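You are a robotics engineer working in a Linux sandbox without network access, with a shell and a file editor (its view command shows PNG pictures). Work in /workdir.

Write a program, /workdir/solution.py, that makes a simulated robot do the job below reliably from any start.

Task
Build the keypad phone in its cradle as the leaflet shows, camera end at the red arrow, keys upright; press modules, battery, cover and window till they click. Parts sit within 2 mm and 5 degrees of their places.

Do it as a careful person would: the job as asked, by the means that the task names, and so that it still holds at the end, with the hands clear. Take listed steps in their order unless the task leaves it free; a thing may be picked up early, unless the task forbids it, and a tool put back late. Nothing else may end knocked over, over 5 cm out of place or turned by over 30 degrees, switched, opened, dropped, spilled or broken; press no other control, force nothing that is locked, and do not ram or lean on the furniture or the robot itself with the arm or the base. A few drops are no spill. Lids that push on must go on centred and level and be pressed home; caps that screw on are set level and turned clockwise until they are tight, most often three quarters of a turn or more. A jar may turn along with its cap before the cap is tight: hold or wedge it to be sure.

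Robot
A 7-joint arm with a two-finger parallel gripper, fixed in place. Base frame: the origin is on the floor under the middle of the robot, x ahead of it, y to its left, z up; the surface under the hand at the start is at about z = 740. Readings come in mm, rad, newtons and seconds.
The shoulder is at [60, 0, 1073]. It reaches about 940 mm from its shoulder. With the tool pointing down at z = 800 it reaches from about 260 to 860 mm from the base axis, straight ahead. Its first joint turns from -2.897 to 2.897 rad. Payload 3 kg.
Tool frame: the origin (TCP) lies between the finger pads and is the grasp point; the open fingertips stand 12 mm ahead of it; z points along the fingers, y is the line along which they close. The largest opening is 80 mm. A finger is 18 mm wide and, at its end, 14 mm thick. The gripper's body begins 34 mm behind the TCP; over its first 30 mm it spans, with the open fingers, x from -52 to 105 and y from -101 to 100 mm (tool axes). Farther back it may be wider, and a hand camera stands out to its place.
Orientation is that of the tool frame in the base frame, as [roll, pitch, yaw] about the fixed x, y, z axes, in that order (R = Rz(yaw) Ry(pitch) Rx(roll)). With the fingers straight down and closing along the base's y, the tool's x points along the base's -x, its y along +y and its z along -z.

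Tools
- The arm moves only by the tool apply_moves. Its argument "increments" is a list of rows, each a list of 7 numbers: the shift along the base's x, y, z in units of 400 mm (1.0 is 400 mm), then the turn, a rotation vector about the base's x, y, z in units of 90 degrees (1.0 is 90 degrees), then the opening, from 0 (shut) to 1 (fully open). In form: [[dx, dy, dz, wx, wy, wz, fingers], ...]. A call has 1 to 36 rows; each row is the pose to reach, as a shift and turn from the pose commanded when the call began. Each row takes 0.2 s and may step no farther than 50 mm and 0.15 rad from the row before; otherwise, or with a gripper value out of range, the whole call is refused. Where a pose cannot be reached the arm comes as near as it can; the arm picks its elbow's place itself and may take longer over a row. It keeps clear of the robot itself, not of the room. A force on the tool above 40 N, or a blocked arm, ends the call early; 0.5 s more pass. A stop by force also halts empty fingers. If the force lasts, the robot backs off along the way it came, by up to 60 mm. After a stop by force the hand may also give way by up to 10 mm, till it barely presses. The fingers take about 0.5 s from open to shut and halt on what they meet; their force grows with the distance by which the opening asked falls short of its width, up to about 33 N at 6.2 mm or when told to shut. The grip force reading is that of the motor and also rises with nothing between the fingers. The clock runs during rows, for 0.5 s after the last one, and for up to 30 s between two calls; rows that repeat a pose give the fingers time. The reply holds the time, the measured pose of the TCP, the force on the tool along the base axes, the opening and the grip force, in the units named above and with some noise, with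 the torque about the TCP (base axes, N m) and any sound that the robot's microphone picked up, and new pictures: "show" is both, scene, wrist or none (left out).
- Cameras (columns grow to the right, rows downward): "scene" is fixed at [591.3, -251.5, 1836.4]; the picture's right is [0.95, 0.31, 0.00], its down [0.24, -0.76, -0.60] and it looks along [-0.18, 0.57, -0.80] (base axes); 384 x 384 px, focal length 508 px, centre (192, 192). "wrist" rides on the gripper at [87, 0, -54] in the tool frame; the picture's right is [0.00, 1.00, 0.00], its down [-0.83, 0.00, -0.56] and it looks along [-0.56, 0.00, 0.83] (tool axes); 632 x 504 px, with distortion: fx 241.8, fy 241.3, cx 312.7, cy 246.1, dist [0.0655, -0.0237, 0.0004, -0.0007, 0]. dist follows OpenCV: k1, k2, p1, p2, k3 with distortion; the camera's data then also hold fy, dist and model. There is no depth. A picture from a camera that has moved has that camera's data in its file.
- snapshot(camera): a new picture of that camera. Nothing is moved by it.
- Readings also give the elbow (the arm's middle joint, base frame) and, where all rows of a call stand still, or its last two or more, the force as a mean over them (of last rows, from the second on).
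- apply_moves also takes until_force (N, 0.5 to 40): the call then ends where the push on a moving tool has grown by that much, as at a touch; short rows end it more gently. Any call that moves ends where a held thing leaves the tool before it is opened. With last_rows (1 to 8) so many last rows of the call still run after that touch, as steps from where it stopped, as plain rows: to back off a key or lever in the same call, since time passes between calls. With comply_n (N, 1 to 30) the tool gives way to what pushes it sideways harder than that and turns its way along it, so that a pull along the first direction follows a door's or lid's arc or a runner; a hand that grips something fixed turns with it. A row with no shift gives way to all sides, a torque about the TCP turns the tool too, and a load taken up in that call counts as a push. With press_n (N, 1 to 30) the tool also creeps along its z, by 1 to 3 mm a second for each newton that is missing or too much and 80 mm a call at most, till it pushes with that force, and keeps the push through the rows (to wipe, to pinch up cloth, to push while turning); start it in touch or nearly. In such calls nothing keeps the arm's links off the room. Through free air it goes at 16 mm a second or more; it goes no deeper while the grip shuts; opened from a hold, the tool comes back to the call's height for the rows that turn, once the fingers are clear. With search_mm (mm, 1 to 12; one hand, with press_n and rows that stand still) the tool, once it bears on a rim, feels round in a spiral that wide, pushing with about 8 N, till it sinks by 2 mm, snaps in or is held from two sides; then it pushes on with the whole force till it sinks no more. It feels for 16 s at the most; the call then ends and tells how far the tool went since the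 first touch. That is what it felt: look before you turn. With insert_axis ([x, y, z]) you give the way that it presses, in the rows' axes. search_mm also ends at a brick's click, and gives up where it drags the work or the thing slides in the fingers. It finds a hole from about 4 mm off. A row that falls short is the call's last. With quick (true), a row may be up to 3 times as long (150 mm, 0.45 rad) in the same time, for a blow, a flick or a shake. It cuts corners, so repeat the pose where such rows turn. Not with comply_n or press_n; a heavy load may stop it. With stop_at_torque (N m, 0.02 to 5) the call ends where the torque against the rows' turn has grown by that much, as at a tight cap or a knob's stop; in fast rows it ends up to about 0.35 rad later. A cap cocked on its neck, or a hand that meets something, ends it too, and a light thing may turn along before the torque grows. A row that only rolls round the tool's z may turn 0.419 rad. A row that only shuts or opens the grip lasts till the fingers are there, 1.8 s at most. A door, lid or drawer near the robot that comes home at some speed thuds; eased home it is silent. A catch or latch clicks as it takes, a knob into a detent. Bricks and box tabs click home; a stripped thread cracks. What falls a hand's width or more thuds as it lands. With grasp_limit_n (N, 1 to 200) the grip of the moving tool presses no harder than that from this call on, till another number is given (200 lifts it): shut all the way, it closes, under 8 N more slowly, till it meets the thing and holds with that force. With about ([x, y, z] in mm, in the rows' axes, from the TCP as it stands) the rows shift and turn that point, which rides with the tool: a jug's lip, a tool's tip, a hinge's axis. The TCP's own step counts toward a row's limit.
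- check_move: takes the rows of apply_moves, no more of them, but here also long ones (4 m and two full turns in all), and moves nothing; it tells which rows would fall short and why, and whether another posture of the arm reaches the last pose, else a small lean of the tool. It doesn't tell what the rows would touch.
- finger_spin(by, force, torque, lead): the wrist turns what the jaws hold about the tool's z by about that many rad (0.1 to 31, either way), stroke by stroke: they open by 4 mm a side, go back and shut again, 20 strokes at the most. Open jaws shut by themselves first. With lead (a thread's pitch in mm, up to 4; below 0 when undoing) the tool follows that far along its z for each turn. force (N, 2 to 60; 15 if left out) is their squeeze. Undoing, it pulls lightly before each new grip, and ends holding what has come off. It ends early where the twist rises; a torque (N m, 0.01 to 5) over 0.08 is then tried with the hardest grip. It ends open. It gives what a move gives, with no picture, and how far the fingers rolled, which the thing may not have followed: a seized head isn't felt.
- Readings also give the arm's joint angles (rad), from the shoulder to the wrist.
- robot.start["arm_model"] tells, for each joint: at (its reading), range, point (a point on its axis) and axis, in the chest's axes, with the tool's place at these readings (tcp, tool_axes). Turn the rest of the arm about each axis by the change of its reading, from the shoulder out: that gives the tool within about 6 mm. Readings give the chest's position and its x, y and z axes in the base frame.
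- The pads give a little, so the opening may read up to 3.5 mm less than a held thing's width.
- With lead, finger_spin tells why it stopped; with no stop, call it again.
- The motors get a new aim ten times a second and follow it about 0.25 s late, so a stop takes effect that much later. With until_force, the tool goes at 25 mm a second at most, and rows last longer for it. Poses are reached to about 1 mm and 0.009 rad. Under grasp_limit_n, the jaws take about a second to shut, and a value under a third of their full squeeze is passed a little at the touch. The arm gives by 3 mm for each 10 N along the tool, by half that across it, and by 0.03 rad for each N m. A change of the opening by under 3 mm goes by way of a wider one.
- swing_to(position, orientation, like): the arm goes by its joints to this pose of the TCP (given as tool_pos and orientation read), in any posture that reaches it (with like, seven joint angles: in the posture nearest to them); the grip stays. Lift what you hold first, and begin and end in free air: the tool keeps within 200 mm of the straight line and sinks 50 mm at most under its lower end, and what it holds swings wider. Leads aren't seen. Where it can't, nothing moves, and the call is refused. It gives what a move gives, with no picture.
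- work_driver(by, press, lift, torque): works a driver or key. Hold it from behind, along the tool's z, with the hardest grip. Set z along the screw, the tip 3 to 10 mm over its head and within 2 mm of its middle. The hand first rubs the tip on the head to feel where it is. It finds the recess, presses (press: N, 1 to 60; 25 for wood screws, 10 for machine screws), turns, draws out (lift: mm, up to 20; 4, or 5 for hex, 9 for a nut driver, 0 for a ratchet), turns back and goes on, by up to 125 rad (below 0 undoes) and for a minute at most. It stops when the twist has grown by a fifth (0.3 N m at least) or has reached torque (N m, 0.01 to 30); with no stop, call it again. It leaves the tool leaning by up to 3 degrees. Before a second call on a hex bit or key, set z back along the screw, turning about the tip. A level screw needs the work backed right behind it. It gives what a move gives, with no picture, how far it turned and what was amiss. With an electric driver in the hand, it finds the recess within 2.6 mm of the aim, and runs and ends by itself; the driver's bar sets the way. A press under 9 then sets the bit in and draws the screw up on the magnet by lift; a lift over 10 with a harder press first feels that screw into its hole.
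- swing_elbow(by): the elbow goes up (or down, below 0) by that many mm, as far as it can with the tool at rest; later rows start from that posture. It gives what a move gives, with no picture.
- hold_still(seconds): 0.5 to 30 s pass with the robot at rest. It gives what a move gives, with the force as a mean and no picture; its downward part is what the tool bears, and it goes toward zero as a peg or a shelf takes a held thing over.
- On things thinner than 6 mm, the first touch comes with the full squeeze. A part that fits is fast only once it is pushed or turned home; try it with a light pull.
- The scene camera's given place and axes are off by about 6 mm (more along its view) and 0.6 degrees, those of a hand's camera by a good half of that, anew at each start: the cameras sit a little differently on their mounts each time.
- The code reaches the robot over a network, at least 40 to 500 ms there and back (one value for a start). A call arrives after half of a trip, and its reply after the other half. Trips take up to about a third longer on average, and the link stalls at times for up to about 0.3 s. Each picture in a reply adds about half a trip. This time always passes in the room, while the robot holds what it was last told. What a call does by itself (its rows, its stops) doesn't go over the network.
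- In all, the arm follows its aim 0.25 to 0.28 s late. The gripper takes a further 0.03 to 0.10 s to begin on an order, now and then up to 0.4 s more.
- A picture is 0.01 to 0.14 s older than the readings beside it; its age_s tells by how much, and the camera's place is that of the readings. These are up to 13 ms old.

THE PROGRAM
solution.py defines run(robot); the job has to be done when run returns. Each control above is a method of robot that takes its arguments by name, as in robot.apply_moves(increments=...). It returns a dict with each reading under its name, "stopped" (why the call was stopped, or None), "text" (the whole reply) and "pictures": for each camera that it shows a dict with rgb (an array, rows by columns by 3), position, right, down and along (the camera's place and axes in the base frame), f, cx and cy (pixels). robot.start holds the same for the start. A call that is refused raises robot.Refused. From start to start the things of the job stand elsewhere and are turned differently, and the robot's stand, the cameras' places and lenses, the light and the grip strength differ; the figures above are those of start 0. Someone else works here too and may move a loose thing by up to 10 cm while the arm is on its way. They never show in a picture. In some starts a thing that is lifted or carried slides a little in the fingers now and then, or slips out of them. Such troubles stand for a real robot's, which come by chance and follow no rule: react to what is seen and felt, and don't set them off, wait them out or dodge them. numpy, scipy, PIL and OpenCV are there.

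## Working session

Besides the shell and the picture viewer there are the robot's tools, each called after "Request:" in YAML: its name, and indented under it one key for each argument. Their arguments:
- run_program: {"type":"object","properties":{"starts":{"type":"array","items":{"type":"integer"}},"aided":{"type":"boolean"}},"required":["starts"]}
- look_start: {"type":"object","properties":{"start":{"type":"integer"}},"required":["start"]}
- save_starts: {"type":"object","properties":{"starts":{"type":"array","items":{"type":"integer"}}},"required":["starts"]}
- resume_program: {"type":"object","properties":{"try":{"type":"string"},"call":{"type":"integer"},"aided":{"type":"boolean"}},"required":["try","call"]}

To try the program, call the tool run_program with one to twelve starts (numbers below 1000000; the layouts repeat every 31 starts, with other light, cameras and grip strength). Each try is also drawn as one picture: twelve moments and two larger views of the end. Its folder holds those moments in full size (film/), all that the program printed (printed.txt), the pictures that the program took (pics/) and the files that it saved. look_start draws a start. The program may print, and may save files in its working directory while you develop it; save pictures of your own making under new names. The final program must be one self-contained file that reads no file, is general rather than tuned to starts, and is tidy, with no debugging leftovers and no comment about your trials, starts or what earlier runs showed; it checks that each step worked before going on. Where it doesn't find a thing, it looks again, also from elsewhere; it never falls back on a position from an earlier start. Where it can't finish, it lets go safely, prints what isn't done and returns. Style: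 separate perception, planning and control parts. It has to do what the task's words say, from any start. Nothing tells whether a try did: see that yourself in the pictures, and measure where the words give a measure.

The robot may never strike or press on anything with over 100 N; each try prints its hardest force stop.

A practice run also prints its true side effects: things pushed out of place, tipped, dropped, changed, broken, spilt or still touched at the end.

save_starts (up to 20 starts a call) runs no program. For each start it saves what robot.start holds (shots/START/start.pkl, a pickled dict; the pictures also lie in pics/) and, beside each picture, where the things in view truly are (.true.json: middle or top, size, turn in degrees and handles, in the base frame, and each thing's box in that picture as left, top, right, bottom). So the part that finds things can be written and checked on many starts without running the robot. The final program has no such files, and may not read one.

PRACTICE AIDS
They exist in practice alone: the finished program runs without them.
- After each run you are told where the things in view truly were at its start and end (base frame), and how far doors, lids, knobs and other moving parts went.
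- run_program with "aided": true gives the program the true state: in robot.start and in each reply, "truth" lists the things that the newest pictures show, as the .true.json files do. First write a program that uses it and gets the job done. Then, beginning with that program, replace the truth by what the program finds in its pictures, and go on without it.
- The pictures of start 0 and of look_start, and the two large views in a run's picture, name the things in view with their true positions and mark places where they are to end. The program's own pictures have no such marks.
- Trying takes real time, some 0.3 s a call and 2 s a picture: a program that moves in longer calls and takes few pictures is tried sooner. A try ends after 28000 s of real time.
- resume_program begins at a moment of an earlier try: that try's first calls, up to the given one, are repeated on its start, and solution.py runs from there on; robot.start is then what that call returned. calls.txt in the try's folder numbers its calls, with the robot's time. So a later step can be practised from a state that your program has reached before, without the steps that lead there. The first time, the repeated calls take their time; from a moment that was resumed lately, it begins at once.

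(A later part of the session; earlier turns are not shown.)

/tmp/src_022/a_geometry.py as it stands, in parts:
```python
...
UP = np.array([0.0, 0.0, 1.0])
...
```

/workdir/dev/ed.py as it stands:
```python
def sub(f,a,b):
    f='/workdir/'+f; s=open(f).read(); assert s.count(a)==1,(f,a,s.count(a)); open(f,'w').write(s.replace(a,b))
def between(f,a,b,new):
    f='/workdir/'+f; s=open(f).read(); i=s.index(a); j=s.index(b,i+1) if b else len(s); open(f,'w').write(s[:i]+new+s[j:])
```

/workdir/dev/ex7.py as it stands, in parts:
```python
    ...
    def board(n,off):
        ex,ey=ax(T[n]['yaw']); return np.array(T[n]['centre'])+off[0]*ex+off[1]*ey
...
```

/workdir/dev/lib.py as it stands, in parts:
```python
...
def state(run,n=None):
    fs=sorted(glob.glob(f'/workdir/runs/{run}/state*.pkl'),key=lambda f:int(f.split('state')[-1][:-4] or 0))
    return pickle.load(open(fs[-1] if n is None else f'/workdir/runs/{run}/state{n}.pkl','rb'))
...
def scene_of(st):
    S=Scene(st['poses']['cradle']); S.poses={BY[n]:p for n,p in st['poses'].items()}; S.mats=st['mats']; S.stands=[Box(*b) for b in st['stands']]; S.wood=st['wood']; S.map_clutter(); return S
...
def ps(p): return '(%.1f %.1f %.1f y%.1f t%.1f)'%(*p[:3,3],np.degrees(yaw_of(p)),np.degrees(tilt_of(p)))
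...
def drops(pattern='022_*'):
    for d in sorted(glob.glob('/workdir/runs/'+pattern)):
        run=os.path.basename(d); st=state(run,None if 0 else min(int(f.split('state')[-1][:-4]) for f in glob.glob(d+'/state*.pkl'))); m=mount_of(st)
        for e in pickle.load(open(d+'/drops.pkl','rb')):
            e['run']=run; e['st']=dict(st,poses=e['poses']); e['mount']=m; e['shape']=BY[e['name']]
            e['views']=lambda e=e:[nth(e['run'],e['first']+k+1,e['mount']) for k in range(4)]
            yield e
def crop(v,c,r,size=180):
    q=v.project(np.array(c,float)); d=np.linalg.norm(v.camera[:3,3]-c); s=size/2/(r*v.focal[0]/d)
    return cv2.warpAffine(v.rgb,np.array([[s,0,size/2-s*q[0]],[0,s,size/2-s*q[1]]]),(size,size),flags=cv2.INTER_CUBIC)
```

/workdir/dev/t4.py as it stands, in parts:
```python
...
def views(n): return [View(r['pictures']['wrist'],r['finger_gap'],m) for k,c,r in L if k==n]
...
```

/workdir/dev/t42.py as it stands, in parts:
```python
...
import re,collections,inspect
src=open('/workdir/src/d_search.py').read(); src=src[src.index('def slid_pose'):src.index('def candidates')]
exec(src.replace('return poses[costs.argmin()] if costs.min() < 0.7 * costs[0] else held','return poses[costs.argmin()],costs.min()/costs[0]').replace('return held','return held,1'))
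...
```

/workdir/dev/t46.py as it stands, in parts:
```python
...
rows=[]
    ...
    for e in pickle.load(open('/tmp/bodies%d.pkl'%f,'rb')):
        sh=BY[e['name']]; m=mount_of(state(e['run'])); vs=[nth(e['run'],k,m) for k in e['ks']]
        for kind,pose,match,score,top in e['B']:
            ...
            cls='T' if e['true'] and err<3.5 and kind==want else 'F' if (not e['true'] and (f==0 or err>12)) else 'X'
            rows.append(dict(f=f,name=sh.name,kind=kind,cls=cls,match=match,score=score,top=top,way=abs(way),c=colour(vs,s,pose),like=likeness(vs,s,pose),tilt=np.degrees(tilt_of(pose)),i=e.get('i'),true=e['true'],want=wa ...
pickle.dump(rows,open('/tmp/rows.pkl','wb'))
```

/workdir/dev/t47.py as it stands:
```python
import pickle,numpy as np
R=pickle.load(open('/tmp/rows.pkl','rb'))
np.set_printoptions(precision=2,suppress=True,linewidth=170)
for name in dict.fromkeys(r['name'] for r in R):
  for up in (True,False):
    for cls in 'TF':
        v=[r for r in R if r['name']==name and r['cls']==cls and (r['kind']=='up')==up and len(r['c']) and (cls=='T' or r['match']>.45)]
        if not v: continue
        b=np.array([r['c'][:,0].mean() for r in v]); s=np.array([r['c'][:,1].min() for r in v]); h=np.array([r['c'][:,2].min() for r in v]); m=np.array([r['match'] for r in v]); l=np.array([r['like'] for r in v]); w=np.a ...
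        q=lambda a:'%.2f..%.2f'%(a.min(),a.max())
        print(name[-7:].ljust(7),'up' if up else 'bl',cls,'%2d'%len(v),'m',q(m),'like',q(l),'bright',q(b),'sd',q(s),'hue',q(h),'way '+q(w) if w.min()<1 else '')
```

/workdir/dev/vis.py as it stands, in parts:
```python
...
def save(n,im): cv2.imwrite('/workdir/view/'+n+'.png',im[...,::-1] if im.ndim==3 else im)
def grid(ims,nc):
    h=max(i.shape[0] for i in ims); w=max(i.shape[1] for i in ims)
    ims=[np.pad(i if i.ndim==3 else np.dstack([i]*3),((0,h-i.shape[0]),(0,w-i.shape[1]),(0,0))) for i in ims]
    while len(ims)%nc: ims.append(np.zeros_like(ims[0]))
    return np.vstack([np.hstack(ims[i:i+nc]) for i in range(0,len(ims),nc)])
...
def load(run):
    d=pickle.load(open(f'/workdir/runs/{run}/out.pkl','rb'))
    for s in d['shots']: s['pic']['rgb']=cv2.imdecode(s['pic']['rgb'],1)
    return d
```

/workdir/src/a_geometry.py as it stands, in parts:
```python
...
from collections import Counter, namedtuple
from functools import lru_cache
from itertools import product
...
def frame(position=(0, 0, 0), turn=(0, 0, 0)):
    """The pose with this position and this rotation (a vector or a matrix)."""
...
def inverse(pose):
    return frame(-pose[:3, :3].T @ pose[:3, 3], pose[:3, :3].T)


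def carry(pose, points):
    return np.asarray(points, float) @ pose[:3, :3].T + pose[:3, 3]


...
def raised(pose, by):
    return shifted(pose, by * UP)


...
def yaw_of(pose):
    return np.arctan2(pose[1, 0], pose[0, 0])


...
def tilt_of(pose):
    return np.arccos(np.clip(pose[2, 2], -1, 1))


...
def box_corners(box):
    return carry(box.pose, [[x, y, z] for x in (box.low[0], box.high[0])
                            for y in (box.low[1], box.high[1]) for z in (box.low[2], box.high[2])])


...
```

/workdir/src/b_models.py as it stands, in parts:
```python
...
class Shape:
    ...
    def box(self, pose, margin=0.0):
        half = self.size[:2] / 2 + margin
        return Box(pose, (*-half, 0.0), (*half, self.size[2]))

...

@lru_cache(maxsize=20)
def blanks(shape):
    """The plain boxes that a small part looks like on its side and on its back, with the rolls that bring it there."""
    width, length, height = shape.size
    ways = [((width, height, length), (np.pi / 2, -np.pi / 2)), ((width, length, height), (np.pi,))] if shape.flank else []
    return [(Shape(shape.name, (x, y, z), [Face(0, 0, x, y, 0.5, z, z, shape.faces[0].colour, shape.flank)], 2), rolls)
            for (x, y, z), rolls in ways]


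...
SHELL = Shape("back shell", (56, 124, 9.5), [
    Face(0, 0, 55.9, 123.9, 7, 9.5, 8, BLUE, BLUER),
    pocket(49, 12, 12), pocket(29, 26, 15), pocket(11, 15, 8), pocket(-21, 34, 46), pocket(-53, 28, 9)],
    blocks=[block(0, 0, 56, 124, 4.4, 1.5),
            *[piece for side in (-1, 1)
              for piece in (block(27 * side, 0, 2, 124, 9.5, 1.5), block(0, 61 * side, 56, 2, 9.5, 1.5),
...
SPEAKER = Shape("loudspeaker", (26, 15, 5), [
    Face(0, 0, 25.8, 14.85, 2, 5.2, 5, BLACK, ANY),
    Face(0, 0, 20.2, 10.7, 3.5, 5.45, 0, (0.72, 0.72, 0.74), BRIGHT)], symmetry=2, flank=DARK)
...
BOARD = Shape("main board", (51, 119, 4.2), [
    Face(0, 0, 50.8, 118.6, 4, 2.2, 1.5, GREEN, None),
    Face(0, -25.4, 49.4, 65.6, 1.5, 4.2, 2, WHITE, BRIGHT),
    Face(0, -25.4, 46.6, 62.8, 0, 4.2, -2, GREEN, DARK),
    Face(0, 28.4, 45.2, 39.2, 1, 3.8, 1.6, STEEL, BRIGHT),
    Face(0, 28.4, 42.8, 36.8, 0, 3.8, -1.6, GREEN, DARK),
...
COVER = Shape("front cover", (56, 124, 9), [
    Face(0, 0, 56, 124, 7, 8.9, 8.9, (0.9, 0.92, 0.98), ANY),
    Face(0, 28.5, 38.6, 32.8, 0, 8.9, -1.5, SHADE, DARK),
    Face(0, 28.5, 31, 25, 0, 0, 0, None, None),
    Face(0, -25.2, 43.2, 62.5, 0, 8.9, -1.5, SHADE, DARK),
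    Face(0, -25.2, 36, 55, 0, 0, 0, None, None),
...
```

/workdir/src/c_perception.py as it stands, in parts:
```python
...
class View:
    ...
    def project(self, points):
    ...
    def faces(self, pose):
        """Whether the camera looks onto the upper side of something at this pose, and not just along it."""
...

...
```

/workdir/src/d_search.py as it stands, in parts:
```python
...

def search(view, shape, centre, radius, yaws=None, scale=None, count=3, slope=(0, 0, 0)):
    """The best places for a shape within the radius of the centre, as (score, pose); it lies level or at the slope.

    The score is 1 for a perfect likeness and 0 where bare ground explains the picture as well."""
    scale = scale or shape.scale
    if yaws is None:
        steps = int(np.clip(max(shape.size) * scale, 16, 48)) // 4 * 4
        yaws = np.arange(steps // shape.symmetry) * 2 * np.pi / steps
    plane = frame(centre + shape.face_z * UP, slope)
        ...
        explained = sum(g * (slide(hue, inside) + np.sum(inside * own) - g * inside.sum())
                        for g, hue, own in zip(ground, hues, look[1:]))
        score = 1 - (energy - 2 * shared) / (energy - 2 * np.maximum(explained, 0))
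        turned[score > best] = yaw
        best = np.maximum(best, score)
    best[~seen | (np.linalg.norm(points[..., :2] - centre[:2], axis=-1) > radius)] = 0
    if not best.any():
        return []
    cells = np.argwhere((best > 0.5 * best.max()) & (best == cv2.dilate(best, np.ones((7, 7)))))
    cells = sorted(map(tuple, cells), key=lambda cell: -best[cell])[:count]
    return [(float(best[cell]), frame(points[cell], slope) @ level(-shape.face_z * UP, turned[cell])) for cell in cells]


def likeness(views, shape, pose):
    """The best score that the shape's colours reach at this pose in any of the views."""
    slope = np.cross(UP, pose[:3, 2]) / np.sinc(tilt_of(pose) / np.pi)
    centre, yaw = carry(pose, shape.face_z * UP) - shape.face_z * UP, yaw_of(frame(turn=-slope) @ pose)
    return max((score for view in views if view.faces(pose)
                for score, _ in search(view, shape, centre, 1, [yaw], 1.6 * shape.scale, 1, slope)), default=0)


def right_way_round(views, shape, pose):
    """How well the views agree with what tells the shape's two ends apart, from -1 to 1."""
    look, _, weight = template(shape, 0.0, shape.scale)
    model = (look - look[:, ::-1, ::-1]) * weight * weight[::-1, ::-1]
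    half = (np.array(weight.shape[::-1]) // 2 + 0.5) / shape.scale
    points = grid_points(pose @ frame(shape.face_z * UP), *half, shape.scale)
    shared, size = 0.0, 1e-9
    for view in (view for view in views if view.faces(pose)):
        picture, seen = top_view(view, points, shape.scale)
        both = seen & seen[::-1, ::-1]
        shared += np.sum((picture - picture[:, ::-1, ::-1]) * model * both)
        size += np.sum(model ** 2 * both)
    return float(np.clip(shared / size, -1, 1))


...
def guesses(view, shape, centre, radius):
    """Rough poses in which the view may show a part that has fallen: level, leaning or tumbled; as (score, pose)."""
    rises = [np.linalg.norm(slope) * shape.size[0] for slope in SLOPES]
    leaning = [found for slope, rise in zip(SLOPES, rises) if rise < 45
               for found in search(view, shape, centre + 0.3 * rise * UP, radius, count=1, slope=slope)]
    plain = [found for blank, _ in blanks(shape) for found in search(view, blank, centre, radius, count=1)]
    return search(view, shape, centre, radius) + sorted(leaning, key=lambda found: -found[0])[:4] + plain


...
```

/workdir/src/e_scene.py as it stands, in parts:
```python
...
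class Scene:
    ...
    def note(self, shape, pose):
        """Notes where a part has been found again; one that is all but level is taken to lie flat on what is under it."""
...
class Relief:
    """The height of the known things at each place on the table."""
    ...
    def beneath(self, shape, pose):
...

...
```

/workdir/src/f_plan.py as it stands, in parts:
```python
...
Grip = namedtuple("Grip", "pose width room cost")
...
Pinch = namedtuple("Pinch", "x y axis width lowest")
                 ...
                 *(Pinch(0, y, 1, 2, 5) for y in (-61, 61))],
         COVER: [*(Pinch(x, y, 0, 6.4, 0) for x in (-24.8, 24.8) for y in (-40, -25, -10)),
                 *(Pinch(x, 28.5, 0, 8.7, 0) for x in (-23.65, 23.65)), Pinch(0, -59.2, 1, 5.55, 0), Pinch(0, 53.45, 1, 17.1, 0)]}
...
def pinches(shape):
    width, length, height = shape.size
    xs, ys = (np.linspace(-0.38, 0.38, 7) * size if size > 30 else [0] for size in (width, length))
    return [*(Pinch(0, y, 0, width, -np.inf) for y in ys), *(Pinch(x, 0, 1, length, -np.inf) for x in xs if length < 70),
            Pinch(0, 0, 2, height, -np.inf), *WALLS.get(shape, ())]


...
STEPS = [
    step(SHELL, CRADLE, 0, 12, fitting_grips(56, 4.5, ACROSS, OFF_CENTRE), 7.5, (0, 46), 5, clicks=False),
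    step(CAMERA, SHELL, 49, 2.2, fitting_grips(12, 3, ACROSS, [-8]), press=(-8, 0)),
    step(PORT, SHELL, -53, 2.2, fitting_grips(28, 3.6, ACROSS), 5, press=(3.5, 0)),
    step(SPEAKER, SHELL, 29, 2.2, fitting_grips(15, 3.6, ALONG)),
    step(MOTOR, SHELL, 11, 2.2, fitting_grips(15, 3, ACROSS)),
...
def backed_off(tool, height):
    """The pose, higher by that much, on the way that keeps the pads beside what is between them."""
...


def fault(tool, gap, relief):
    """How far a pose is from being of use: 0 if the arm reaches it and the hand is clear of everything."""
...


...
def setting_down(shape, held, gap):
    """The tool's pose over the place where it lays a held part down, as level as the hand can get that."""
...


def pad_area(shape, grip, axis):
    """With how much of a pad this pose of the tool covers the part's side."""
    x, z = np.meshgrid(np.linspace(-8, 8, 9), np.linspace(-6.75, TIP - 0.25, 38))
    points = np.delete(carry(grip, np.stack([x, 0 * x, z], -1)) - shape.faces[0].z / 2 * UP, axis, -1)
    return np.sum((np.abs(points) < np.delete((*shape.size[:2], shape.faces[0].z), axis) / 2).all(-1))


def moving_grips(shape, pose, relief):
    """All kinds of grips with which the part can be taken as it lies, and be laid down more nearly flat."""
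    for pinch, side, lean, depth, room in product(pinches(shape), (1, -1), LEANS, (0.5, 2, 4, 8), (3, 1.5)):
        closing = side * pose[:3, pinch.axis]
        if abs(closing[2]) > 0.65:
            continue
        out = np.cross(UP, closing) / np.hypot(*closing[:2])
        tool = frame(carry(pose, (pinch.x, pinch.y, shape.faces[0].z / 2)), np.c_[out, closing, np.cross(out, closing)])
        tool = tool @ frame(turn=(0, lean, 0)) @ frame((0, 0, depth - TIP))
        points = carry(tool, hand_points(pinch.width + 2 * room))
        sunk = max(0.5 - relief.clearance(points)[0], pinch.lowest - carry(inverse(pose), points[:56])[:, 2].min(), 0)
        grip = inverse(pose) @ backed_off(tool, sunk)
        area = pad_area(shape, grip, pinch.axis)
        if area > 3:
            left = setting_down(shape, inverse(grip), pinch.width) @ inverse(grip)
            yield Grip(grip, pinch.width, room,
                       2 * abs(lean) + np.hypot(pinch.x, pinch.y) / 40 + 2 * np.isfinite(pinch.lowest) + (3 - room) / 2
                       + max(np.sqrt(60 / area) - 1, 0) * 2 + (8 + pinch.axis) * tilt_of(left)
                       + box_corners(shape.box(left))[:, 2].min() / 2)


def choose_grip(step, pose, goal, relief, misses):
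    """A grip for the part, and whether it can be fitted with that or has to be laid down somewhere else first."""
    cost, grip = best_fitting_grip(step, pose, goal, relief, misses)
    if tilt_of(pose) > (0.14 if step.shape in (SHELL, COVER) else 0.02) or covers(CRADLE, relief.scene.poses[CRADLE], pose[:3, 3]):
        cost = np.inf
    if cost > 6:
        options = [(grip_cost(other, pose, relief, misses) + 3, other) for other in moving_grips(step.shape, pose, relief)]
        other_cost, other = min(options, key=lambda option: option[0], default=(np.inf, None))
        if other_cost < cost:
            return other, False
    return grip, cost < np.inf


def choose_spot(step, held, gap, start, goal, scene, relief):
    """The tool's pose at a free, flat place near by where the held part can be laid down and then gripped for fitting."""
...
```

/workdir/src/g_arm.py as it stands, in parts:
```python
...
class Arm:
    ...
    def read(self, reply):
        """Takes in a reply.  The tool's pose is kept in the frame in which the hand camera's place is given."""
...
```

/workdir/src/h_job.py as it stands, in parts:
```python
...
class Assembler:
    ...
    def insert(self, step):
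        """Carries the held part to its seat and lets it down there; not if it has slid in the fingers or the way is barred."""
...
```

```bash
cd /workdir/dev && export OMP_NUM_THREADS=1 OPENBLAS_NUM_THREADS=1 && cat > t48.py <<'E'
from lib import *
import time
D=list(drops())
for e in pickle.load(open('/tmp/bodies1.pkl','rb')):
    if not e['true']: continue
    d=D[e['i']]; sh=d['shape']; S=scene_of(d['st']); S.poses.pop(sh,None); st=[s for s in STEPS if s.shape is sh][0]
    want=0 if e['tilt']<60 else 1 if e['tilt']<130 else 2
    pose=e['B'][want][1]
    if want: pose=pose @ frame(blanks(sh)[want-1][0].size[2] / 2 * UP, (np.pi/2*want, 0, 0)) @ frame(-sh.size[2] / 2 * UP)
    S.note(sh,pose); pose=S.poses[sh]; R=Relief(S,[sh]); goal=S.poses[SHELL]@st.seat; t0=time.time()
    g,fitting=choose_grip(st,pose,goal,R,[]); t1=time.time()
    if fitting: continue
    tool=pose@g.pose; left=setting_down(sh,inverse(g.pose),round(g.width))@inverse(g.pose)
    sp=choose_spot(st,inverse(g.pose),round(g.width),pose,goal,S,R)
    print(e['i'],sh.name[-7:],'t%.0f z%.0f'%(np.degrees(tilt_of(pose)),pose[2,3]-S.table),'w%.0f r%.1f'%(g.width,g.room),'lean %.0f roll %.0f'%(np.degrees(np.arcsin(tool[2,0])),np.degrees(np.arcsin(tool[2,1]))),
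      'area',pad_area(sh,g.pose,int(np.abs(g.pose[:3,1]).argmax())),'cost %.1f fault %.1f'%(g.cost,fault(tool,g.width+2*g.room,R)),'left %.0f drop %.1f'%(np.degrees(tilt_of(left)),box_corners(sh.box(left))[:,2].min()),'spotfault %.1f'%fault(raised(sp,.5),round(g.width)+6,R) if sp is not None else 'NOSPOT','%.1f+%.1fs'%(t1-t0,time.time()-t1),flush=True)
E
timeout 500 python t48.py
```

```text
1 ng port t0 z0 w9 r3.0 lean 0 roll 0 area 81 cost -0.0 fault 0.0 left 0 drop -0.0 spotfault 0.0 0.3+1.1s
3 n motor t0 z16 w8 r3.0 lean 0 roll 0 area 63 cost -0.0 fault 0.0 left 0 drop -0.0 spotfault 0.0 0.4+1.0s
4 battery t21 z11 w34 r3.0 lean -0 roll 21 area 63 cost -0.0 fault 0.0 left 0 drop -0.0 spotfault 0.0 3.0+1.3s
5 n board t3 z8 w51 r3.0 lean -0 roll 2 area 30 cost 0.8 fault 0.0 left 0 drop 0.0 spotfault 0.0 1.6+1.6s
6 arpiece t178 z11 w6 r3.0 lean -20 roll -1 area 39 cost 19.9 fault 0.0 left 119 drop 0.0 spotfault 0.0 0.3+1.1s
7 display t32 z12 w36 r3.0 lean 20 roll 4 area 63 cost 0.7 fault 0.0 left 0 drop 0.0 spotfault 0.0 2.7+1.3s
8  keypad t14 z10 w16 r3.0 lean 0 roll -1 area 64 cost 0.0 fault 0.0 left 0 drop 0.0 spotfault 0.0 1.7+1.3s
9  keypad t23 z14 w46 r3.0 lean 10 roll -0 area 81 cost 0.3 fault 0.0 left 0 drop 0.0 spotfault 0.0 2.6+1.1s
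10 t cover t3 z22 w56 r3.0 lean 0 roll -3 area 121 cost 0.0 fault 0.0 left 0 drop -0.0 spotfault 0.0 4.0+1.8s
11  window t0 z5 w38 r3.0 lean 0 roll 0 area 27 cost 1.0 fault 0.0 left 0 drop -0.0 spotfault 0.0 2.1+1.2s
13 ng port t177 z20 w9 r1.5 lean 32 roll -2 area 4 cost 27.6 fault 0.0 left 127 drop 0.0 spotfault 0.0 0.3+1.0s
15 n motor t0 z12 w8 r3.0 lean 0 roll 0 area 63 cost 0.0 fault 0.0 left 0 drop -0.0 spotfault 0.0 0.3+1.0s
16 battery t17 z12 w34 r3.0 lean -0 roll 2 area 62 cost 0.3 fault 0.0 left 0 drop 0.6 spotfault 0.0 2.7+1.4s
17 n board t25 z17 w51 r3.0 lean -0 roll -24 area 30 cost 1.3 fault 0.0 left 0 drop 0.9 spotfault 0.0 1.1+1.7s
19  window t0 z5 w44 r3.0 lean 0 roll 0 area 27 cost 1.0 fault 0.0 left 0 drop 0.0 spotfault 0.0 2.5+1.0s
20 camera t13 z16 w12 r1.5 lean 13 roll 1 area 15 cost 0.8 fault 10.0 left 0 drop 0.0 spotfault 0.0 0.2+1.0s
21 ng port t86 z16 w28 r3.0 lean 43 roll -0 area 21 cost 6.3 fault 0.0 left 23 drop 0.5 spotfault 0.0 0.4+1.1s
23 n motor t0 z5 w8 r1.5 lean 0 roll 0 area 63 cost 0.8 fault 0.0 left 0 drop -0.0 spotfault 0.0 0.3+1.0s
26 arpiece t0 z5 w16 r3.0 lean -20 roll 0 area 17 cost 2.5 fault 0.0 left 0 drop -0.0 spotfault 0.0 0.3+1.2s
28  keypad t11 z18 w16 r3.0 lean 0 roll -1 area 82 cost 0.0 fault 0.0 left 0 drop 0.0 spotfault 0.0 1.9+0.9s
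29  keypad t23 z14 w46 r3.0 lean 0 roll 0 area 88 cost 0.2 fault 0.0 left 0 drop 0.3 spotfault 0.0 2.8+0.7s
30 t cover t6 z27 w56 r3.0 lean -0 roll 4 area 89 cost 0.0 fault 0.0 left 0 drop 0.0 spotfault 0.0 4.0+1.2s
32 ng port t85 z9 w28 r3.0 lean 43 roll 0 area 26 cost 6.1 fault 0.0 left 22 drop 0.9 spotfault 0.0 0.4+1.0s
36 n board t8 z21 w49 r3.0 lean -3 roll 7 area 0 cost 0.0 fault 9.1 left 0 drop 0.0 spotfault 0.0 1.0+1.4s
37 arpiece t0 z-0 w6 r3.0 lean 0 roll 0 area 81 cost -0.0 fault 0.0 left 0 drop -0.0 spotfault 0.0 0.3+1.2s
38 display t10 z22 w36 r3.0 lean -0 roll 1 area 63 cost 0.3 fault 0.0 left 0 drop -0.0 spotfault 0.0 2.3+1.3s
39  keypad t0 z-0 w16 r3.0 lean 0 roll 0 area 81 cost 0.0 fault 0.0 left 0 drop 0.0 spotfault 0.0 1.5+1.4s
40  keypad t0 z-0 w46 r3.0 lean 10 roll 0 area 18 cost 2.4 fault 0.0 left 0 drop 0.0 spotfault 0.0 1.9+1.1s
41 t cover t2 z27 w56 r3.0 lean 0 roll 1 area 51 cost 0.2 fault 0.0 left 0 drop -0.0 spotfault 0.0 4.1+1.6s
42  window t0 z38 w44 r3.0 lean 0 roll 0 area 27 cost 0.0 fault 5.2 left 0 drop 0.0 spotfault 0.0 1.8+1.4s
46 n motor t52 z20 w8 r3.0 lean 43 roll 1 area 49 cost 1.9 fault 0.0 left 0 drop 0.4 spotfault 0.0 0.4+0.9s
47 battery t26 z13 w46 r3.0 lean -10 roll 1 area 61 cost 0.6 fault 0.0 left 0 drop 0.4 spotfault 0.0 2.6+0.9s
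48 n board t3 z8 w51 r3.0 lean 0 roll -2 area 29 cost 0.9 fault 0.0 left 0 drop 0.0 spotfault 0.0 1.4+1.0s
49 arpiece t14 z16 w6 r3.0 lean -0 roll -5 area 6 cost 4.3 fault 0.0 left 0 drop -0.0 spotfault 0.0 0.3+1.1s
50 display t9 z4 w36 r3.0 lean -0 roll 0 area 63 cost 0.0 fault 0.0 left 0 drop -0.0 spotfault 0.0 2.2+1.1s
51  keypad t0 z5 w16 r3.0 lean 0 roll 0 area 81 cost 0.0 fault 0.0 left 0 drop 0.0 spotfault 0.0 1.6+0.8s
52  keypad t5 z18 w45 r3.0 lean -0 roll -0 area 64 cost -0.0 fault 0.0 left 0 drop -0.0 spotfault 0.0 2.6+0.6s
53 t cover t19 z16 w56 r3.0 lean 0 roll 18 area 89 cost 0.4 fault 0.0 left 0 drop -0.0 spotfault 0.0 3.4+1.1s
54  window t20 z12 w38 r3.0 lean -20 roll -0 area 27 cost 1.7 fault 0.0 left 0 drop -0.0 spotfault 0.0 2.6+1.3s
56 ng port t43 z15 w9 r3.0 lean 32 roll -4 area 53 cost 1.2 fault 0.0 left 0 drop -0.0 spotfault 0.0 0.3+1.2s
```

```bash
cd /workdir/dev && export OMP_NUM_THREADS=1 OPENBLAS_NUM_THREADS=1 && cat > /tmp/ed4.py <<'E'
import sys; sys.path.insert(0,'/workdir/dev')
from ed import *
f='src/f_plan.py'
sub(f,'np.linspace(-0.38, 0.38, 7) * size if size > 30 else [0] for size','np.linspace(-1, 1, 7) * max(0.38 * size, 9) for size')
between(f,'        grip = inverse(pose) @ backed_off','def choose_grip','''        for lift in (sunk, sunk - 1.5):
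            grip = inverse(pose) @ backed_off(tool, lift)
            area = pad_area(shape, grip, pinch.axis)
            if area >= 6:
                left = setting_down(shape, inverse(grip), pinch.width) @ inverse(grip)
                tilt = tilt_of(left if pinch.axis == 0 or tilt_of(pose) < 1.2 else pose)
                yield Grip(grip, pinch.width, room,
                           2 * abs(lean) + np.hypot(pinch.x, pinch.y) / 30 + 2 * np.isfinite(pinch.lowest) + (3 - room) / 2
                           + 2 * max(np.sqrt(60 / area) - 1, 0) + 8 * tilt + box_corners(shape.box(left))[:, 2].min() / 2)
                break


''')
E
python /tmp/ed4.py; sed -i 's/^    if fitting: continue/    if fitting or (g.cost<3 and fault(pose@g.pose,g.width+2*g.room,R)<.1): continue/; s/goal=S.poses\[SHELL\]@st.seat/goal=raised(S.poses[SHELL]@st.seat,10*(st.base is not SHELL))/' t48.py; timeout 560 python t48.py; python -c "
import pickle
for f in (0,1): B=pickle.load(open('/tmp/bodies%d.pkl'%f,'rb')); print(len(B),B[-1].get('i'),B[-1]['run'])"
```

```text
6 arpiece t178 z11 w6 r3.0 lean -0 roll -1 area 75 cost 24.8 fault 0.0 left 158 drop 0.1 spotfault 0.0 3.1+1.4s
13 ng port t177 z20 w9 r1.5 lean -10 roll -2 area 10 cost 29.7 fault 0.0 left 128 drop 1.0 spotfault 0.0 2.6+1.2s
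20 camera t13 z16 w12 r3.0 lean 0 roll 1 area 7 cost 4.0 fault 3.9 left 0 drop -0.0 spotfault 0.0 2.2+1.1s
21 ng port t86 z16 w28 r3.0 lean 43 roll -0 area 21 cost 6.3 fault 0.0 left 23 drop 0.5 spotfault 0.0 2.0+1.1s
32 ng port t85 z9 w28 r3.0 lean 43 roll 0 area 26 cost 6.1 fault 0.0 left 22 drop 0.9 spotfault 0.0 1.8+1.0s
36 n board t8 z21 w49 r3.0 lean -3 roll 7 area 0 cost 0.0 fault 9.1 left 0 drop 0.0 spotfault 0.0 1.2+1.6s
42  window t0 z38 w44 r3.0 lean 0 roll 0 area 27 cost 1.0 fault 3.9 left 0 drop 0.0 spotfault 0.0 2.6+1.3s
49 arpiece t14 z16 w6 r3.0 lean -0 roll -5 area 9 cost 3.3 fault 0.0 left 0 drop -0.0 spotfault 0.0 2.8+1.1s
59 battery t0 z16 w34 r3.0 lean 0 roll 0 area 27 cost 1.0 fault 3.9 left 0 drop 0.0 spotfault 0.0 2.8+0.9s
132 None 021_start21
135 71 022_start44
```

```bash
cd /workdir/dev && export OMP_NUM_THREADS=1 OPENBLAS_NUM_THREADS=1 && python - <<'E'
from lib import *
D=list(drops()); ims=[]
for i in (6,13,20,36,42,59):
    e=D[i]; vs=e['views'](); r=max(e['shape'].size)/2+25; ims+=[crop(vs[k],e['truth']['centre'],r,250) for k in (2,3)]
    print(i,e['truth']['centre'],e['truth']['foot_top_z'])
save('a',grid(ims,6))
E
```

```text
6 [550.0, 416.0, 748.0] [745.0, 750.0]
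13 [387.0, 601.0, 757.0] [754.0, 761.0]
20 [474.0, 563.0, 758.0] [754.0, 762.0]
36 [519.0, 527.0, 763.0] [755.0, 770.0]
42 [545.0, 543.0, 778.0] [777.0, 780.0]
59 [504.0, 579.0, 758.0] [756.0, 761.0]
```

View /workdir/view/a.png

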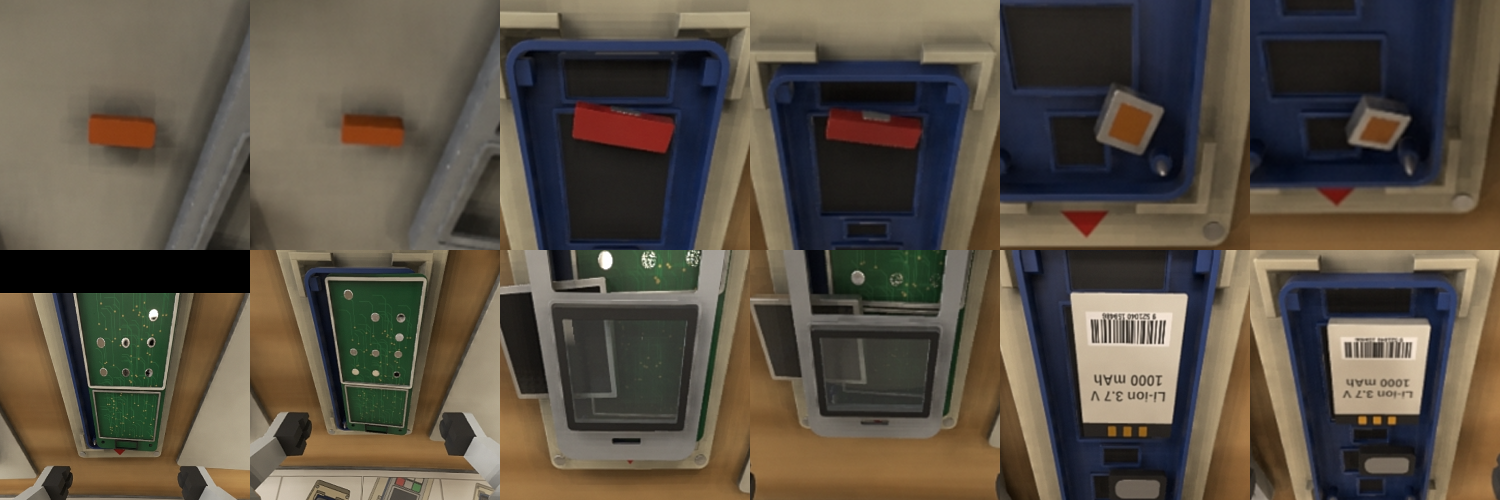

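```bash
cd /workdir/dev && export OMP_NUM_THREADS=1 OPENBLAS_NUM_THREADS=1 && cat > /tmp/ed5.py <<'E'
import sys; sys.path.insert(0,'/workdir/dev')
from ed import *
f='src/f_plan.py'
sub(f,'''         COVER: [*(Pinch''','''         BOARD: [Pinch(x, y, 0, 1.4, 2.5) for x in (-24, 24) for y in (-40, -20, -5)],
         COVER: [*(Pinch''')
sub(f,'''    points = np.delete(carry(grip, np.stack([x, 0 * x, z], -1)) - shape.faces[0].z / 2 * UP, axis, -1)
    return np.sum((np.abs(points) < np.delete((*shape.size[:2], shape.faces[0].z), axis) / 2).all(-1))''','''    within = np.abs(carry(grip, np.stack([x, 0 * x, z], -1)) - shape.size[2] / 2 * UP) < shape.size / 2
    return np.sum(np.delete(within, axis, -1).all(-1))''')
sub(f,'pinch.y, shape.faces[0].z / 2)','pinch.y, shape.size[2] / 2)')
E
python /tmp/ed5.py; timeout 570 python t46.py; python t47.py
```

```text
k shell up T  6 m 0.91..0.99 like 0.77..0.80 bright -0.30..-0.15 sd 0.14..0.16 hue 0.08..0.10 
camera  up T 13 m 0.84..1.00 like 0.74..0.98 bright -0.13..0.06 sd 0.02..0.04 hue 0.04..0.09 
camera  up F  3 m 0.45..0.50 like 0.43..0.51 bright -0.16..0.07 sd 0.26..0.32 hue 0.45..0.61 
camera  bl F 20 m 0.48..0.97 like 0.00..0.10 bright -1.46..0.03 sd 0.04..0.30 hue 0.01..0.51 
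ng port up T 10 m 0.84..0.99 like 0.85..0.92 bright -0.27..-0.09 sd 0.06..0.11 hue 0.09..0.20 
ng port up F  2 m 0.48..0.57 like 0.00..0.00 bright -0.90..-0.56 sd 0.36..0.37 hue 0.85..0.85 
ng port bl T  3 m 0.65..0.86 like 0.68..0.87 bright -0.10..0.05 sd 0.02..0.23 hue 0.17..0.45 
speaker up T 13 m 0.81..1.00 like 0.37..0.93 bright -0.29..-0.13 sd 0.06..0.12 hue 0.02..0.04 
speaker up F  7 m 0.53..0.75 like 0.00..0.29 bright -0.70..0.15 sd 0.26..0.52 hue 0.07..0.46 
speaker bl F 17 m 0.48..0.98 like 0.03..0.79 bright -0.52..0.48 sd 0.05..0.27 hue 0.07..0.44 
n motor up T 13 m 0.90..1.00 like 0.58..0.91 bright -0.32..-0.13 sd 0.02..0.09 hue 0.05..0.14 
n motor up F  3 m 0.49..0.64 like 0.00..0.00 bright -1.05..-0.88 sd 0.14..0.31 hue 0.85..1.09 
n motor bl F  2 m 0.45..0.65 like 0.31..0.57 bright -0.42..-0.10 sd 0.04..0.23 hue 0.98..1.22 
battery up T 13 m 0.83..0.95 like 0.71..0.91 bright -0.30..0.00 sd 0.09..0.11 hue 0.02..0.05 
battery up F 10 m 0.50..0.71 like 0.00..0.74 bright -1.51..-0.25 sd 0.12..0.27 hue 0.03..0.08 way 0.03..0.81
n board up T 13 m 0.59..0.90 like 0.79..0.95 bright -0.22..0.01 sd 0.10..0.14 hue 0.08..0.14 way 0.31..1.00
arpiece up T 11 m 0.86..0.98 like 0.56..0.92 bright -0.45..0.07 sd 0.04..0.09 hue 0.05..0.08 
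arpiece up F  6 m 0.46..0.93 like 0.00..0.24 bright -0.43..0.46 sd 0.11..0.20 hue 0.46..0.86 
arpiece bl T  1 m 0.95..0.95 like 0.95..0.95 bright 0.01..0.01 sd 0.01..0.01 hue 0.06..0.06 
arpiece bl F  4 m 0.49..0.53 like 0.40..0.72 bright -0.20..0.03 sd 0.14..0.37 hue 0.62..0.93 
display up T 11 m 0.66..1.00 like 0.71..0.89 bright -0.21..-0.04 sd 0.11..0.20 hue 0.05..0.09 
display up F  6 m 0.48..0.64 like 0.05..0.22 bright -0.00..0.41 sd 0.26..0.40 hue 0.07..0.50 
 keypad up T 11 m 0.86..1.00 like 0.83..0.96 bright -0.24..-0.02 sd 0.07..0.09 hue 0.06..0.10 way 0.91..1.00
 keypad up T  9 m 0.91..1.00 like 0.50..0.70 bright -0.15..0.05 sd 0.06..0.09 hue 0.01..0.04 way 0.68..1.00
t cover up T  9 m 0.84..0.98 like 0.00..0.35 bright -0.42..-0.19 sd 0.17..0.24 hue 0.04..0.10 way 0.02..1.00
t cover up F  6 m 0.45..0.69 like 0.00..0.24 bright -0.42..-0.16 sd 0.18..0.30 hue 0.05..0.20 way 0.06..1.00
 window up T  8 m 0.82..1.00 like 0.61..0.93 bright nan..nan sd nan..nan hue nan..nan 
 window up F  1 m 0.50..0.50 like 0.12..0.12 bright nan..nan sd nan..nan hue nan..nan /workdir/dev/t46.py:15: RuntimeWarning: Mean of empty slice.
  out.append((d[0].mean(),d[0].std(),np.hypot(d[1],d[2]).mean()))
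numpy/_core/_methods.py:144: RuntimeWarning: invalid value encountered in divide
  ret = ret.dtype.type(ret / rcount)
numpy/_core/_methods.py:222: RuntimeWarning: Degrees of freedom <= 0 for slice
  ret = _var(a, axis=axis, dtype=dtype, out=out, ddof=ddof,
numpy/_core/_methods.py:180: RuntimeWarning: invalid value encountered in divide
  arrmean = um.true_divide(arrmean, div, out=arrmean,
numpy/_core/_methods.py:214: RuntimeWarning: invalid value encountered in divide
  ret = ret.dtype.type(ret / rcount)
```

```bash
cd /workdir/dev && export OMP_NUM_THREADS=1 OPENBLAS_NUM_THREADS=1 && python - <<'E'
from lib import *
B=pickle.load(open('/tmp/bodies1.pkl','rb')); D=list(drops()); ims=[]
print(B[-1]['i'],[(e['i'],e['name'][-7:],e['rank'],round(e['off'])) for e in B if e['true'] and e['rank']!=0])
for e in B:
    if e['true'] and e['rank'] is None:
        d=D[e['i']]; v=d['views']()[0]; im=v.rgb.copy(); cv2.circle(im,tuple(v.project(e['at']).astype(int).tolist()),25,(255,0,255),1); ims.append(cv2.resize(im,(474,378)))
save('a',grid(ims,3))
for f in (0,1):
  for e in pickle.load(open('/tmp/bodies%d.pkl'%f,'rb')):
    if e['name']=='loudspeaker' and not e['true']:
        S=scene_of(state(e['run'],e['n']) if f==0 else D[e['i']]['st']); S.poses.pop(SPEAKER,None); R=Relief(S)
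        for kind,pose,match,score,top in e['B'][1:]:
            s=blanks(SPEAKER)[kind][0]
            if match>.6: print(f,kind,'m%.2f s%.2f top%.2f'%(match,score,top),ps(inverse(S.poses[SHELL])@pose),'sunk %.1f'%(R.beneath(s,pose).min()-box_corners(s.box(pose))[:,2].min()))
E
```

```text
78 [(27, 'display', None, 10), (37, 'arpiece', None, 3), (57, 'speaker', None, 7), (59, 'battery', None, 3), (68, 'speaker', None, 214)]
0 0 m0.72 s0.27 top0.00 (-1.5 31.0 1.3 y95.6 t34.0) sunk 9.1
0 1 m0.97 s0.40 top0.00 (-0.2 30.2 -1.7 y179.2 t6.5) sunk 7.0
0 0 m0.66 s0.23 top0.00 (7.8 16.6 13.8 y120.7 t47.1) sunk -2.7
0 1 m0.98 s0.42 top0.00 (-0.6 29.9 -1.6 y-180.0 t1.4) sunk 6.2
0 1 m0.98 s0.42 top0.00 (-0.2 30.0 -1.7 y178.9 t2.9) sunk 6.7
0 1 m0.95 s0.43 top0.00 (-0.0 30.6 -1.9 y179.4 t10.5) sunk 7.8
0 1 m0.98 s0.43 top0.00 (-0.3 32.5 -3.7 y179.5 t3.6) sunk 8.7
0 0 m0.72 s0.20 top0.41 (8.3 18.9 12.4 y122.7 t49.4) sunk 0.2
0 1 m0.98 s0.40 top0.00 (-0.1 30.1 -2.2 y-179.7 t4.0) sunk 7.2
1 0 m0.68 s0.67 top0.00 (-152.2 -93.5 -10.5 y94.4 t16.0) sunk 7.2
1 0 m0.85 s0.71 top0.47 (-95.1 -111.6 -12.9 y-179.2 t39.3) sunk 22.4
1 1 m0.69 s0.50 top0.00 (-97.6 -100.2 -9.9 y-179.5 t5.8) sunk 3.9
1 0 m0.89 s0.81 top0.35 (92.8 60.1 -11.7 y-172.1 t12.4) sunk 16.4
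1 1 m0.60 s0.52 top0.00 (101.3 36.9 6.1 y103.1 t20.6) sunk -1.6
1 0 m0.93 s0.83 top0.31 (95.5 -0.1 -12.0 y97.1 t6.3) sunk 5.4
1 1 m0.76 s0.50 top0.00 (87.8 -1.2 0.7 y97.0 t17.9) sunk -5.3
```

View /workdir/view/a.png

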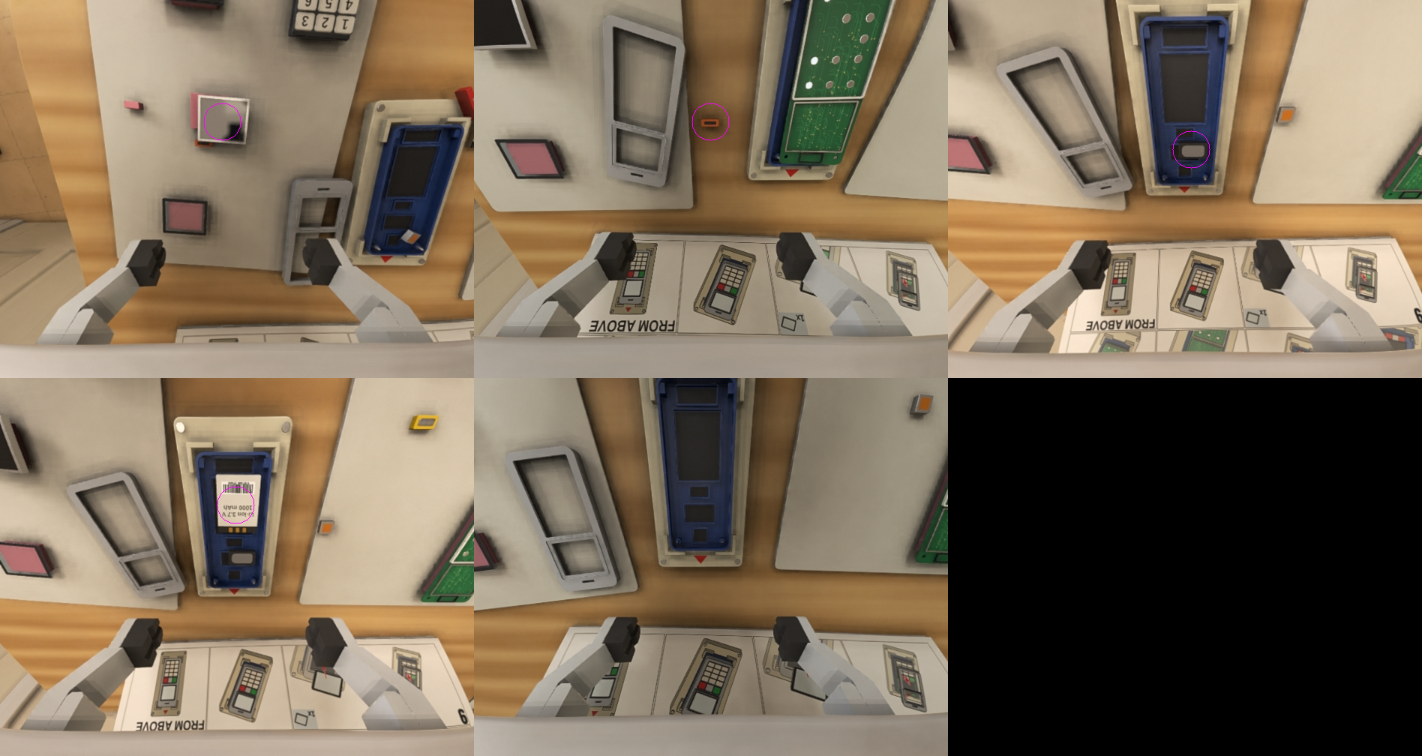

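```bash
cd /workdir/dev && export OMP_NUM_THREADS=1 OPENBLAS_NUM_THREADS=1 && pkill -f t45.py; cat > t49.py <<'E'
from lib import *
import copy
src=open('/workdir/src/d_search.py').read(); exec(src[src.index('def search'):src.index('def likeness')].replace('0.5 * best.max()','0.1 * best.max()'))
V={}
def var(sh,g):
    if (sh,g) not in V: V[sh,g]=copy.copy(sh); V[sh,g].surround=(g,sh.surround[1])
    return V[sh,g]
for i,e in enumerate(drops()):
    sh=e['shape']; t=e['truth']; 
    if i%2!=int(sys.argv[1]) or t['tilt']>14: continue
    S=scene_of(e['st']); vs=e['views'](); p=e['path'][max(e['k']-1,0)]; point=np.r_[p[:2,3],S.table+9]; out=[]; ranks=[]
    if np.linalg.norm(point[:2]-t['centre'][:2])>100: continue
    err=lambda p:np.linalg.norm(p[:2,3]-t['centre'][:2])
    for v in vs[:2]:
      for s in (sh,var(sh,.55),var(sh,.3)):
        F=search(v,s,point,110,count=20); r=next((k for k,(sc,p) in enumerate(F) if err(p)<8+max(sh.size)/8),None); ranks.append(r)
        out.append('%s %.2f/%.2f'%(r,F[r][0] if r is not None else 0,F[0][0] if F else 0))
    if ranks[0]!=0 or ranks[3]!=0: print(i,sh.name[-7:],'z%d'%(t['foot_top_z'][0]-740),' | '.join(out),flush=True)
E
(timeout 570 python t49.py 0 > /tmp/a.txt 2>&1 & timeout 570 python t49.py 1 > /tmp/b.txt 2>&1; wait); cat /tmp/a.txt /tmp/b.txt
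```

```text
40  keypad z0 0 0.23/0.23 | 0 0.47/0.47 | 0 0.61/0.61 | 1 0.24/0.25 | 0 0.47/0.47 | 0 0.60/0.60
78 camera z0 1 0.61/0.71 | 0 0.75/0.75 | 0 0.78/0.78 | 1 0.68/0.71 | 0 0.81/0.81 | 0 0.82/0.82
80 speaker z14 5 0.31/0.35 | 0 0.68/0.68 | 0 0.88/0.88 | 13 0.26/0.40 | 0 0.59/0.59 | 0 0.86/0.86
96 display z5 0 0.77/0.77 | 0 0.76/0.76 | 0 0.66/0.66 | 1 0.42/0.46 | 3 0.39/0.45 | 4 0.32/0.46
104 battery z0 1 0.73/0.74 | 0 0.79/0.79 | 0 0.78/0.78 | 0 0.75/0.75 | 0 0.79/0.79 | 0 0.76/0.76
27 display z14 None 0.00/0.44 | None 0.00/0.44 | 7 0.24/0.38 | 0 0.77/0.77 | 0 0.74/0.74 | 0 0.61/0.61
37 arpiece z0 None 0.00/0.56 | 1 0.53/0.54 | 0 0.66/0.66 | 19 0.32/0.54 | 1 0.48/0.53 | 0 0.56/0.56
49 arpiece z14 0 0.63/0.63 | 0 0.75/0.75 | 0 0.84/0.84 | 1 0.58/0.58 | 0 0.70/0.70 | 0 0.80/0.80
57 speaker z16 None 0.00/0.38 | 0 0.60/0.60 | 0 0.88/0.88 | None 0.00/0.44 | 0 0.57/0.57 | 0 0.84/0.84
59 battery z16 4 0.75/0.80 | 0 0.85/0.85 | 0 0.91/0.91 | 3 0.75/0.78 | 0 0.84/0.84 | 0 0.89/0.89
```

```bash
cd /workdir/dev && export OMP_NUM_THREADS=1 OPENBLAS_NUM_THREADS=1 && cat > /tmp/ed6.py <<'E'
import sys; sys.path.insert(0,'/workdir/dev')
from ed import *
sub('src/a_geometry.py','from functools','from copy import copy\nfrom functools')
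sub('src/b_models.py','''@lru_cache(maxsize=20)
def blanks''','''@lru_cache(maxsize=40)
def on_dark(shape):
    """The shape as it is searched for on the wood or in the shell, rather than on a parts board."""
    other = copy(shape)
    other.surround = 0.35, shape.surround[1]
    return other


@lru_cache(maxsize=20)
def blanks''')
f='src/d_search.py'
between(f,'def likeness','def right_way_round','''def search_anywhere(view, shape, *where, **how):
    """Like search, for light and for dark ground."""
    found = search(view, shape, *where, **how) + search(view, on_dark(shape), *where, **how)
    return sorted(found, key=lambda guess: -guess[0])


def likeness(views, shape, pose):
    """The best score that the shape's colours reach at this pose in any of the views."""
    slope = np.cross(UP, pose[:3, 2]) / np.sinc(tilt_of(pose) / np.pi)
    centre, yaw = carry(pose, shape.face_z * UP) - shape.face_z * UP, yaw_of(frame(turn=-slope) @ pose)
    return max((score for view in views if view.faces(pose)
                for score, _ in search_anywhere(view, shape, centre, 1.5, [yaw], 1.6 * shape.scale, slope=slope)), default=0)


''')
sub(f,'for found in search(view, blank, centre, radius, count=1)]','for found in search_anywhere(view, blank, centre, radius, count=1)]')
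sub(f,'return search(view, shape, centre, radius) + sorted(leaning, key=lambda found: -found[0])[:4] + plain','return search_anywhere(view, shape, centre, radius, count=2) + sorted(leaning, key=lambda guess: -guess[0])[:4] + plain')
E
python /tmp/ed6.py; sed -i "s/^        sh=BY\[e\['name'\]\]; m=/        if not BY[e['name']].flank: continue\n&/; s/c=colour(vs,s,pose),/c=np.zeros((1,3)),sunk=sunk(e,s,pose),/" t46.py; sed -i "s/^rows=\[\]/rows=[]; D=list(drops())\ndef sunk(e,s,pose):\n    S=scene_of(state(e['run'],e['n']) if 'n' in e else D[e['i']]['st']); S.poses.pop(BY[e['name']],None); return Relief(S).beneath(s,pose).min()-box_corners(s.box(pose))[:,2].min()/" t46.py; timeout 570 python t46.py; python - <<'E'
import pickle,numpy as np
R=pickle.load(open('/tmp/rows.pkl','rb'))
for name in dict.fromkeys(r['name'] for r in R):
    print(name)
    for up in (True,False):
        for cls in 'TFX':
            v=[r for r in R if r['name']==name and r['cls']==cls and (r['kind']=='up')==up and (cls=='T' or r['match']>.55 and r['sunk']<3.3 and (cls=='F' or r['want']!='up') and (r['kind']!=0 or r['top']>.65))]
            if cls=='T' and up: print('   up T match>=%.2f like>=%.2f sunk %.1f..%.1f'%(min(r['match'] for r in v),min(r['like'] for r in v),min(r['sunk'] for r in v),max(r['sunk'] for r in v)))
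            elif v: print('  ','up' if up else 'bl',cls,' '.join('%s:%.2f/%.2f%s'%(r['kind'],r['match'],r['like'],'/%.2f'%r['top'] if r['kind']==0 else '') for r in v))
E
```

```text
camera
   up T match>=0.84 like>=0.93 sunk -0.4..2.9
   up F up:1.00/0.00
   bl F 1:0.90/0.06 1:0.70/0.06
charging port
   up T match>=0.84 like>=0.85 sunk -0.1..1.9
   up F up:0.93/0.00 up:0.69/0.00
   up X up:0.65/0.76 up:0.77/0.73 up:0.73/0.62 up:0.73/0.62
   bl T 1:0.74/0.95 0:0.65/0.72/0.78 0:0.86/0.83/0.73
   bl X 0:0.71/0.84/0.67 1:0.78/0.95 0:0.79/0.83/0.73 1:0.61/0.87
loudspeaker
   up T match>=0.81 like>=0.86 sunk -0.4..2.9
   up F up:0.67/0.43 up:0.67/0.31
   bl F 1:0.60/0.28 1:0.76/0.50
vibration motor
   up T match>=0.90 like>=0.71 sunk -12.0..2.8
   up F up:0.64/0.00
earpiece
   up T match>=0.86 like>=0.82 sunk -0.3..3.1
   up F up:0.73/0.19
   bl T 1:0.95/0.95
```

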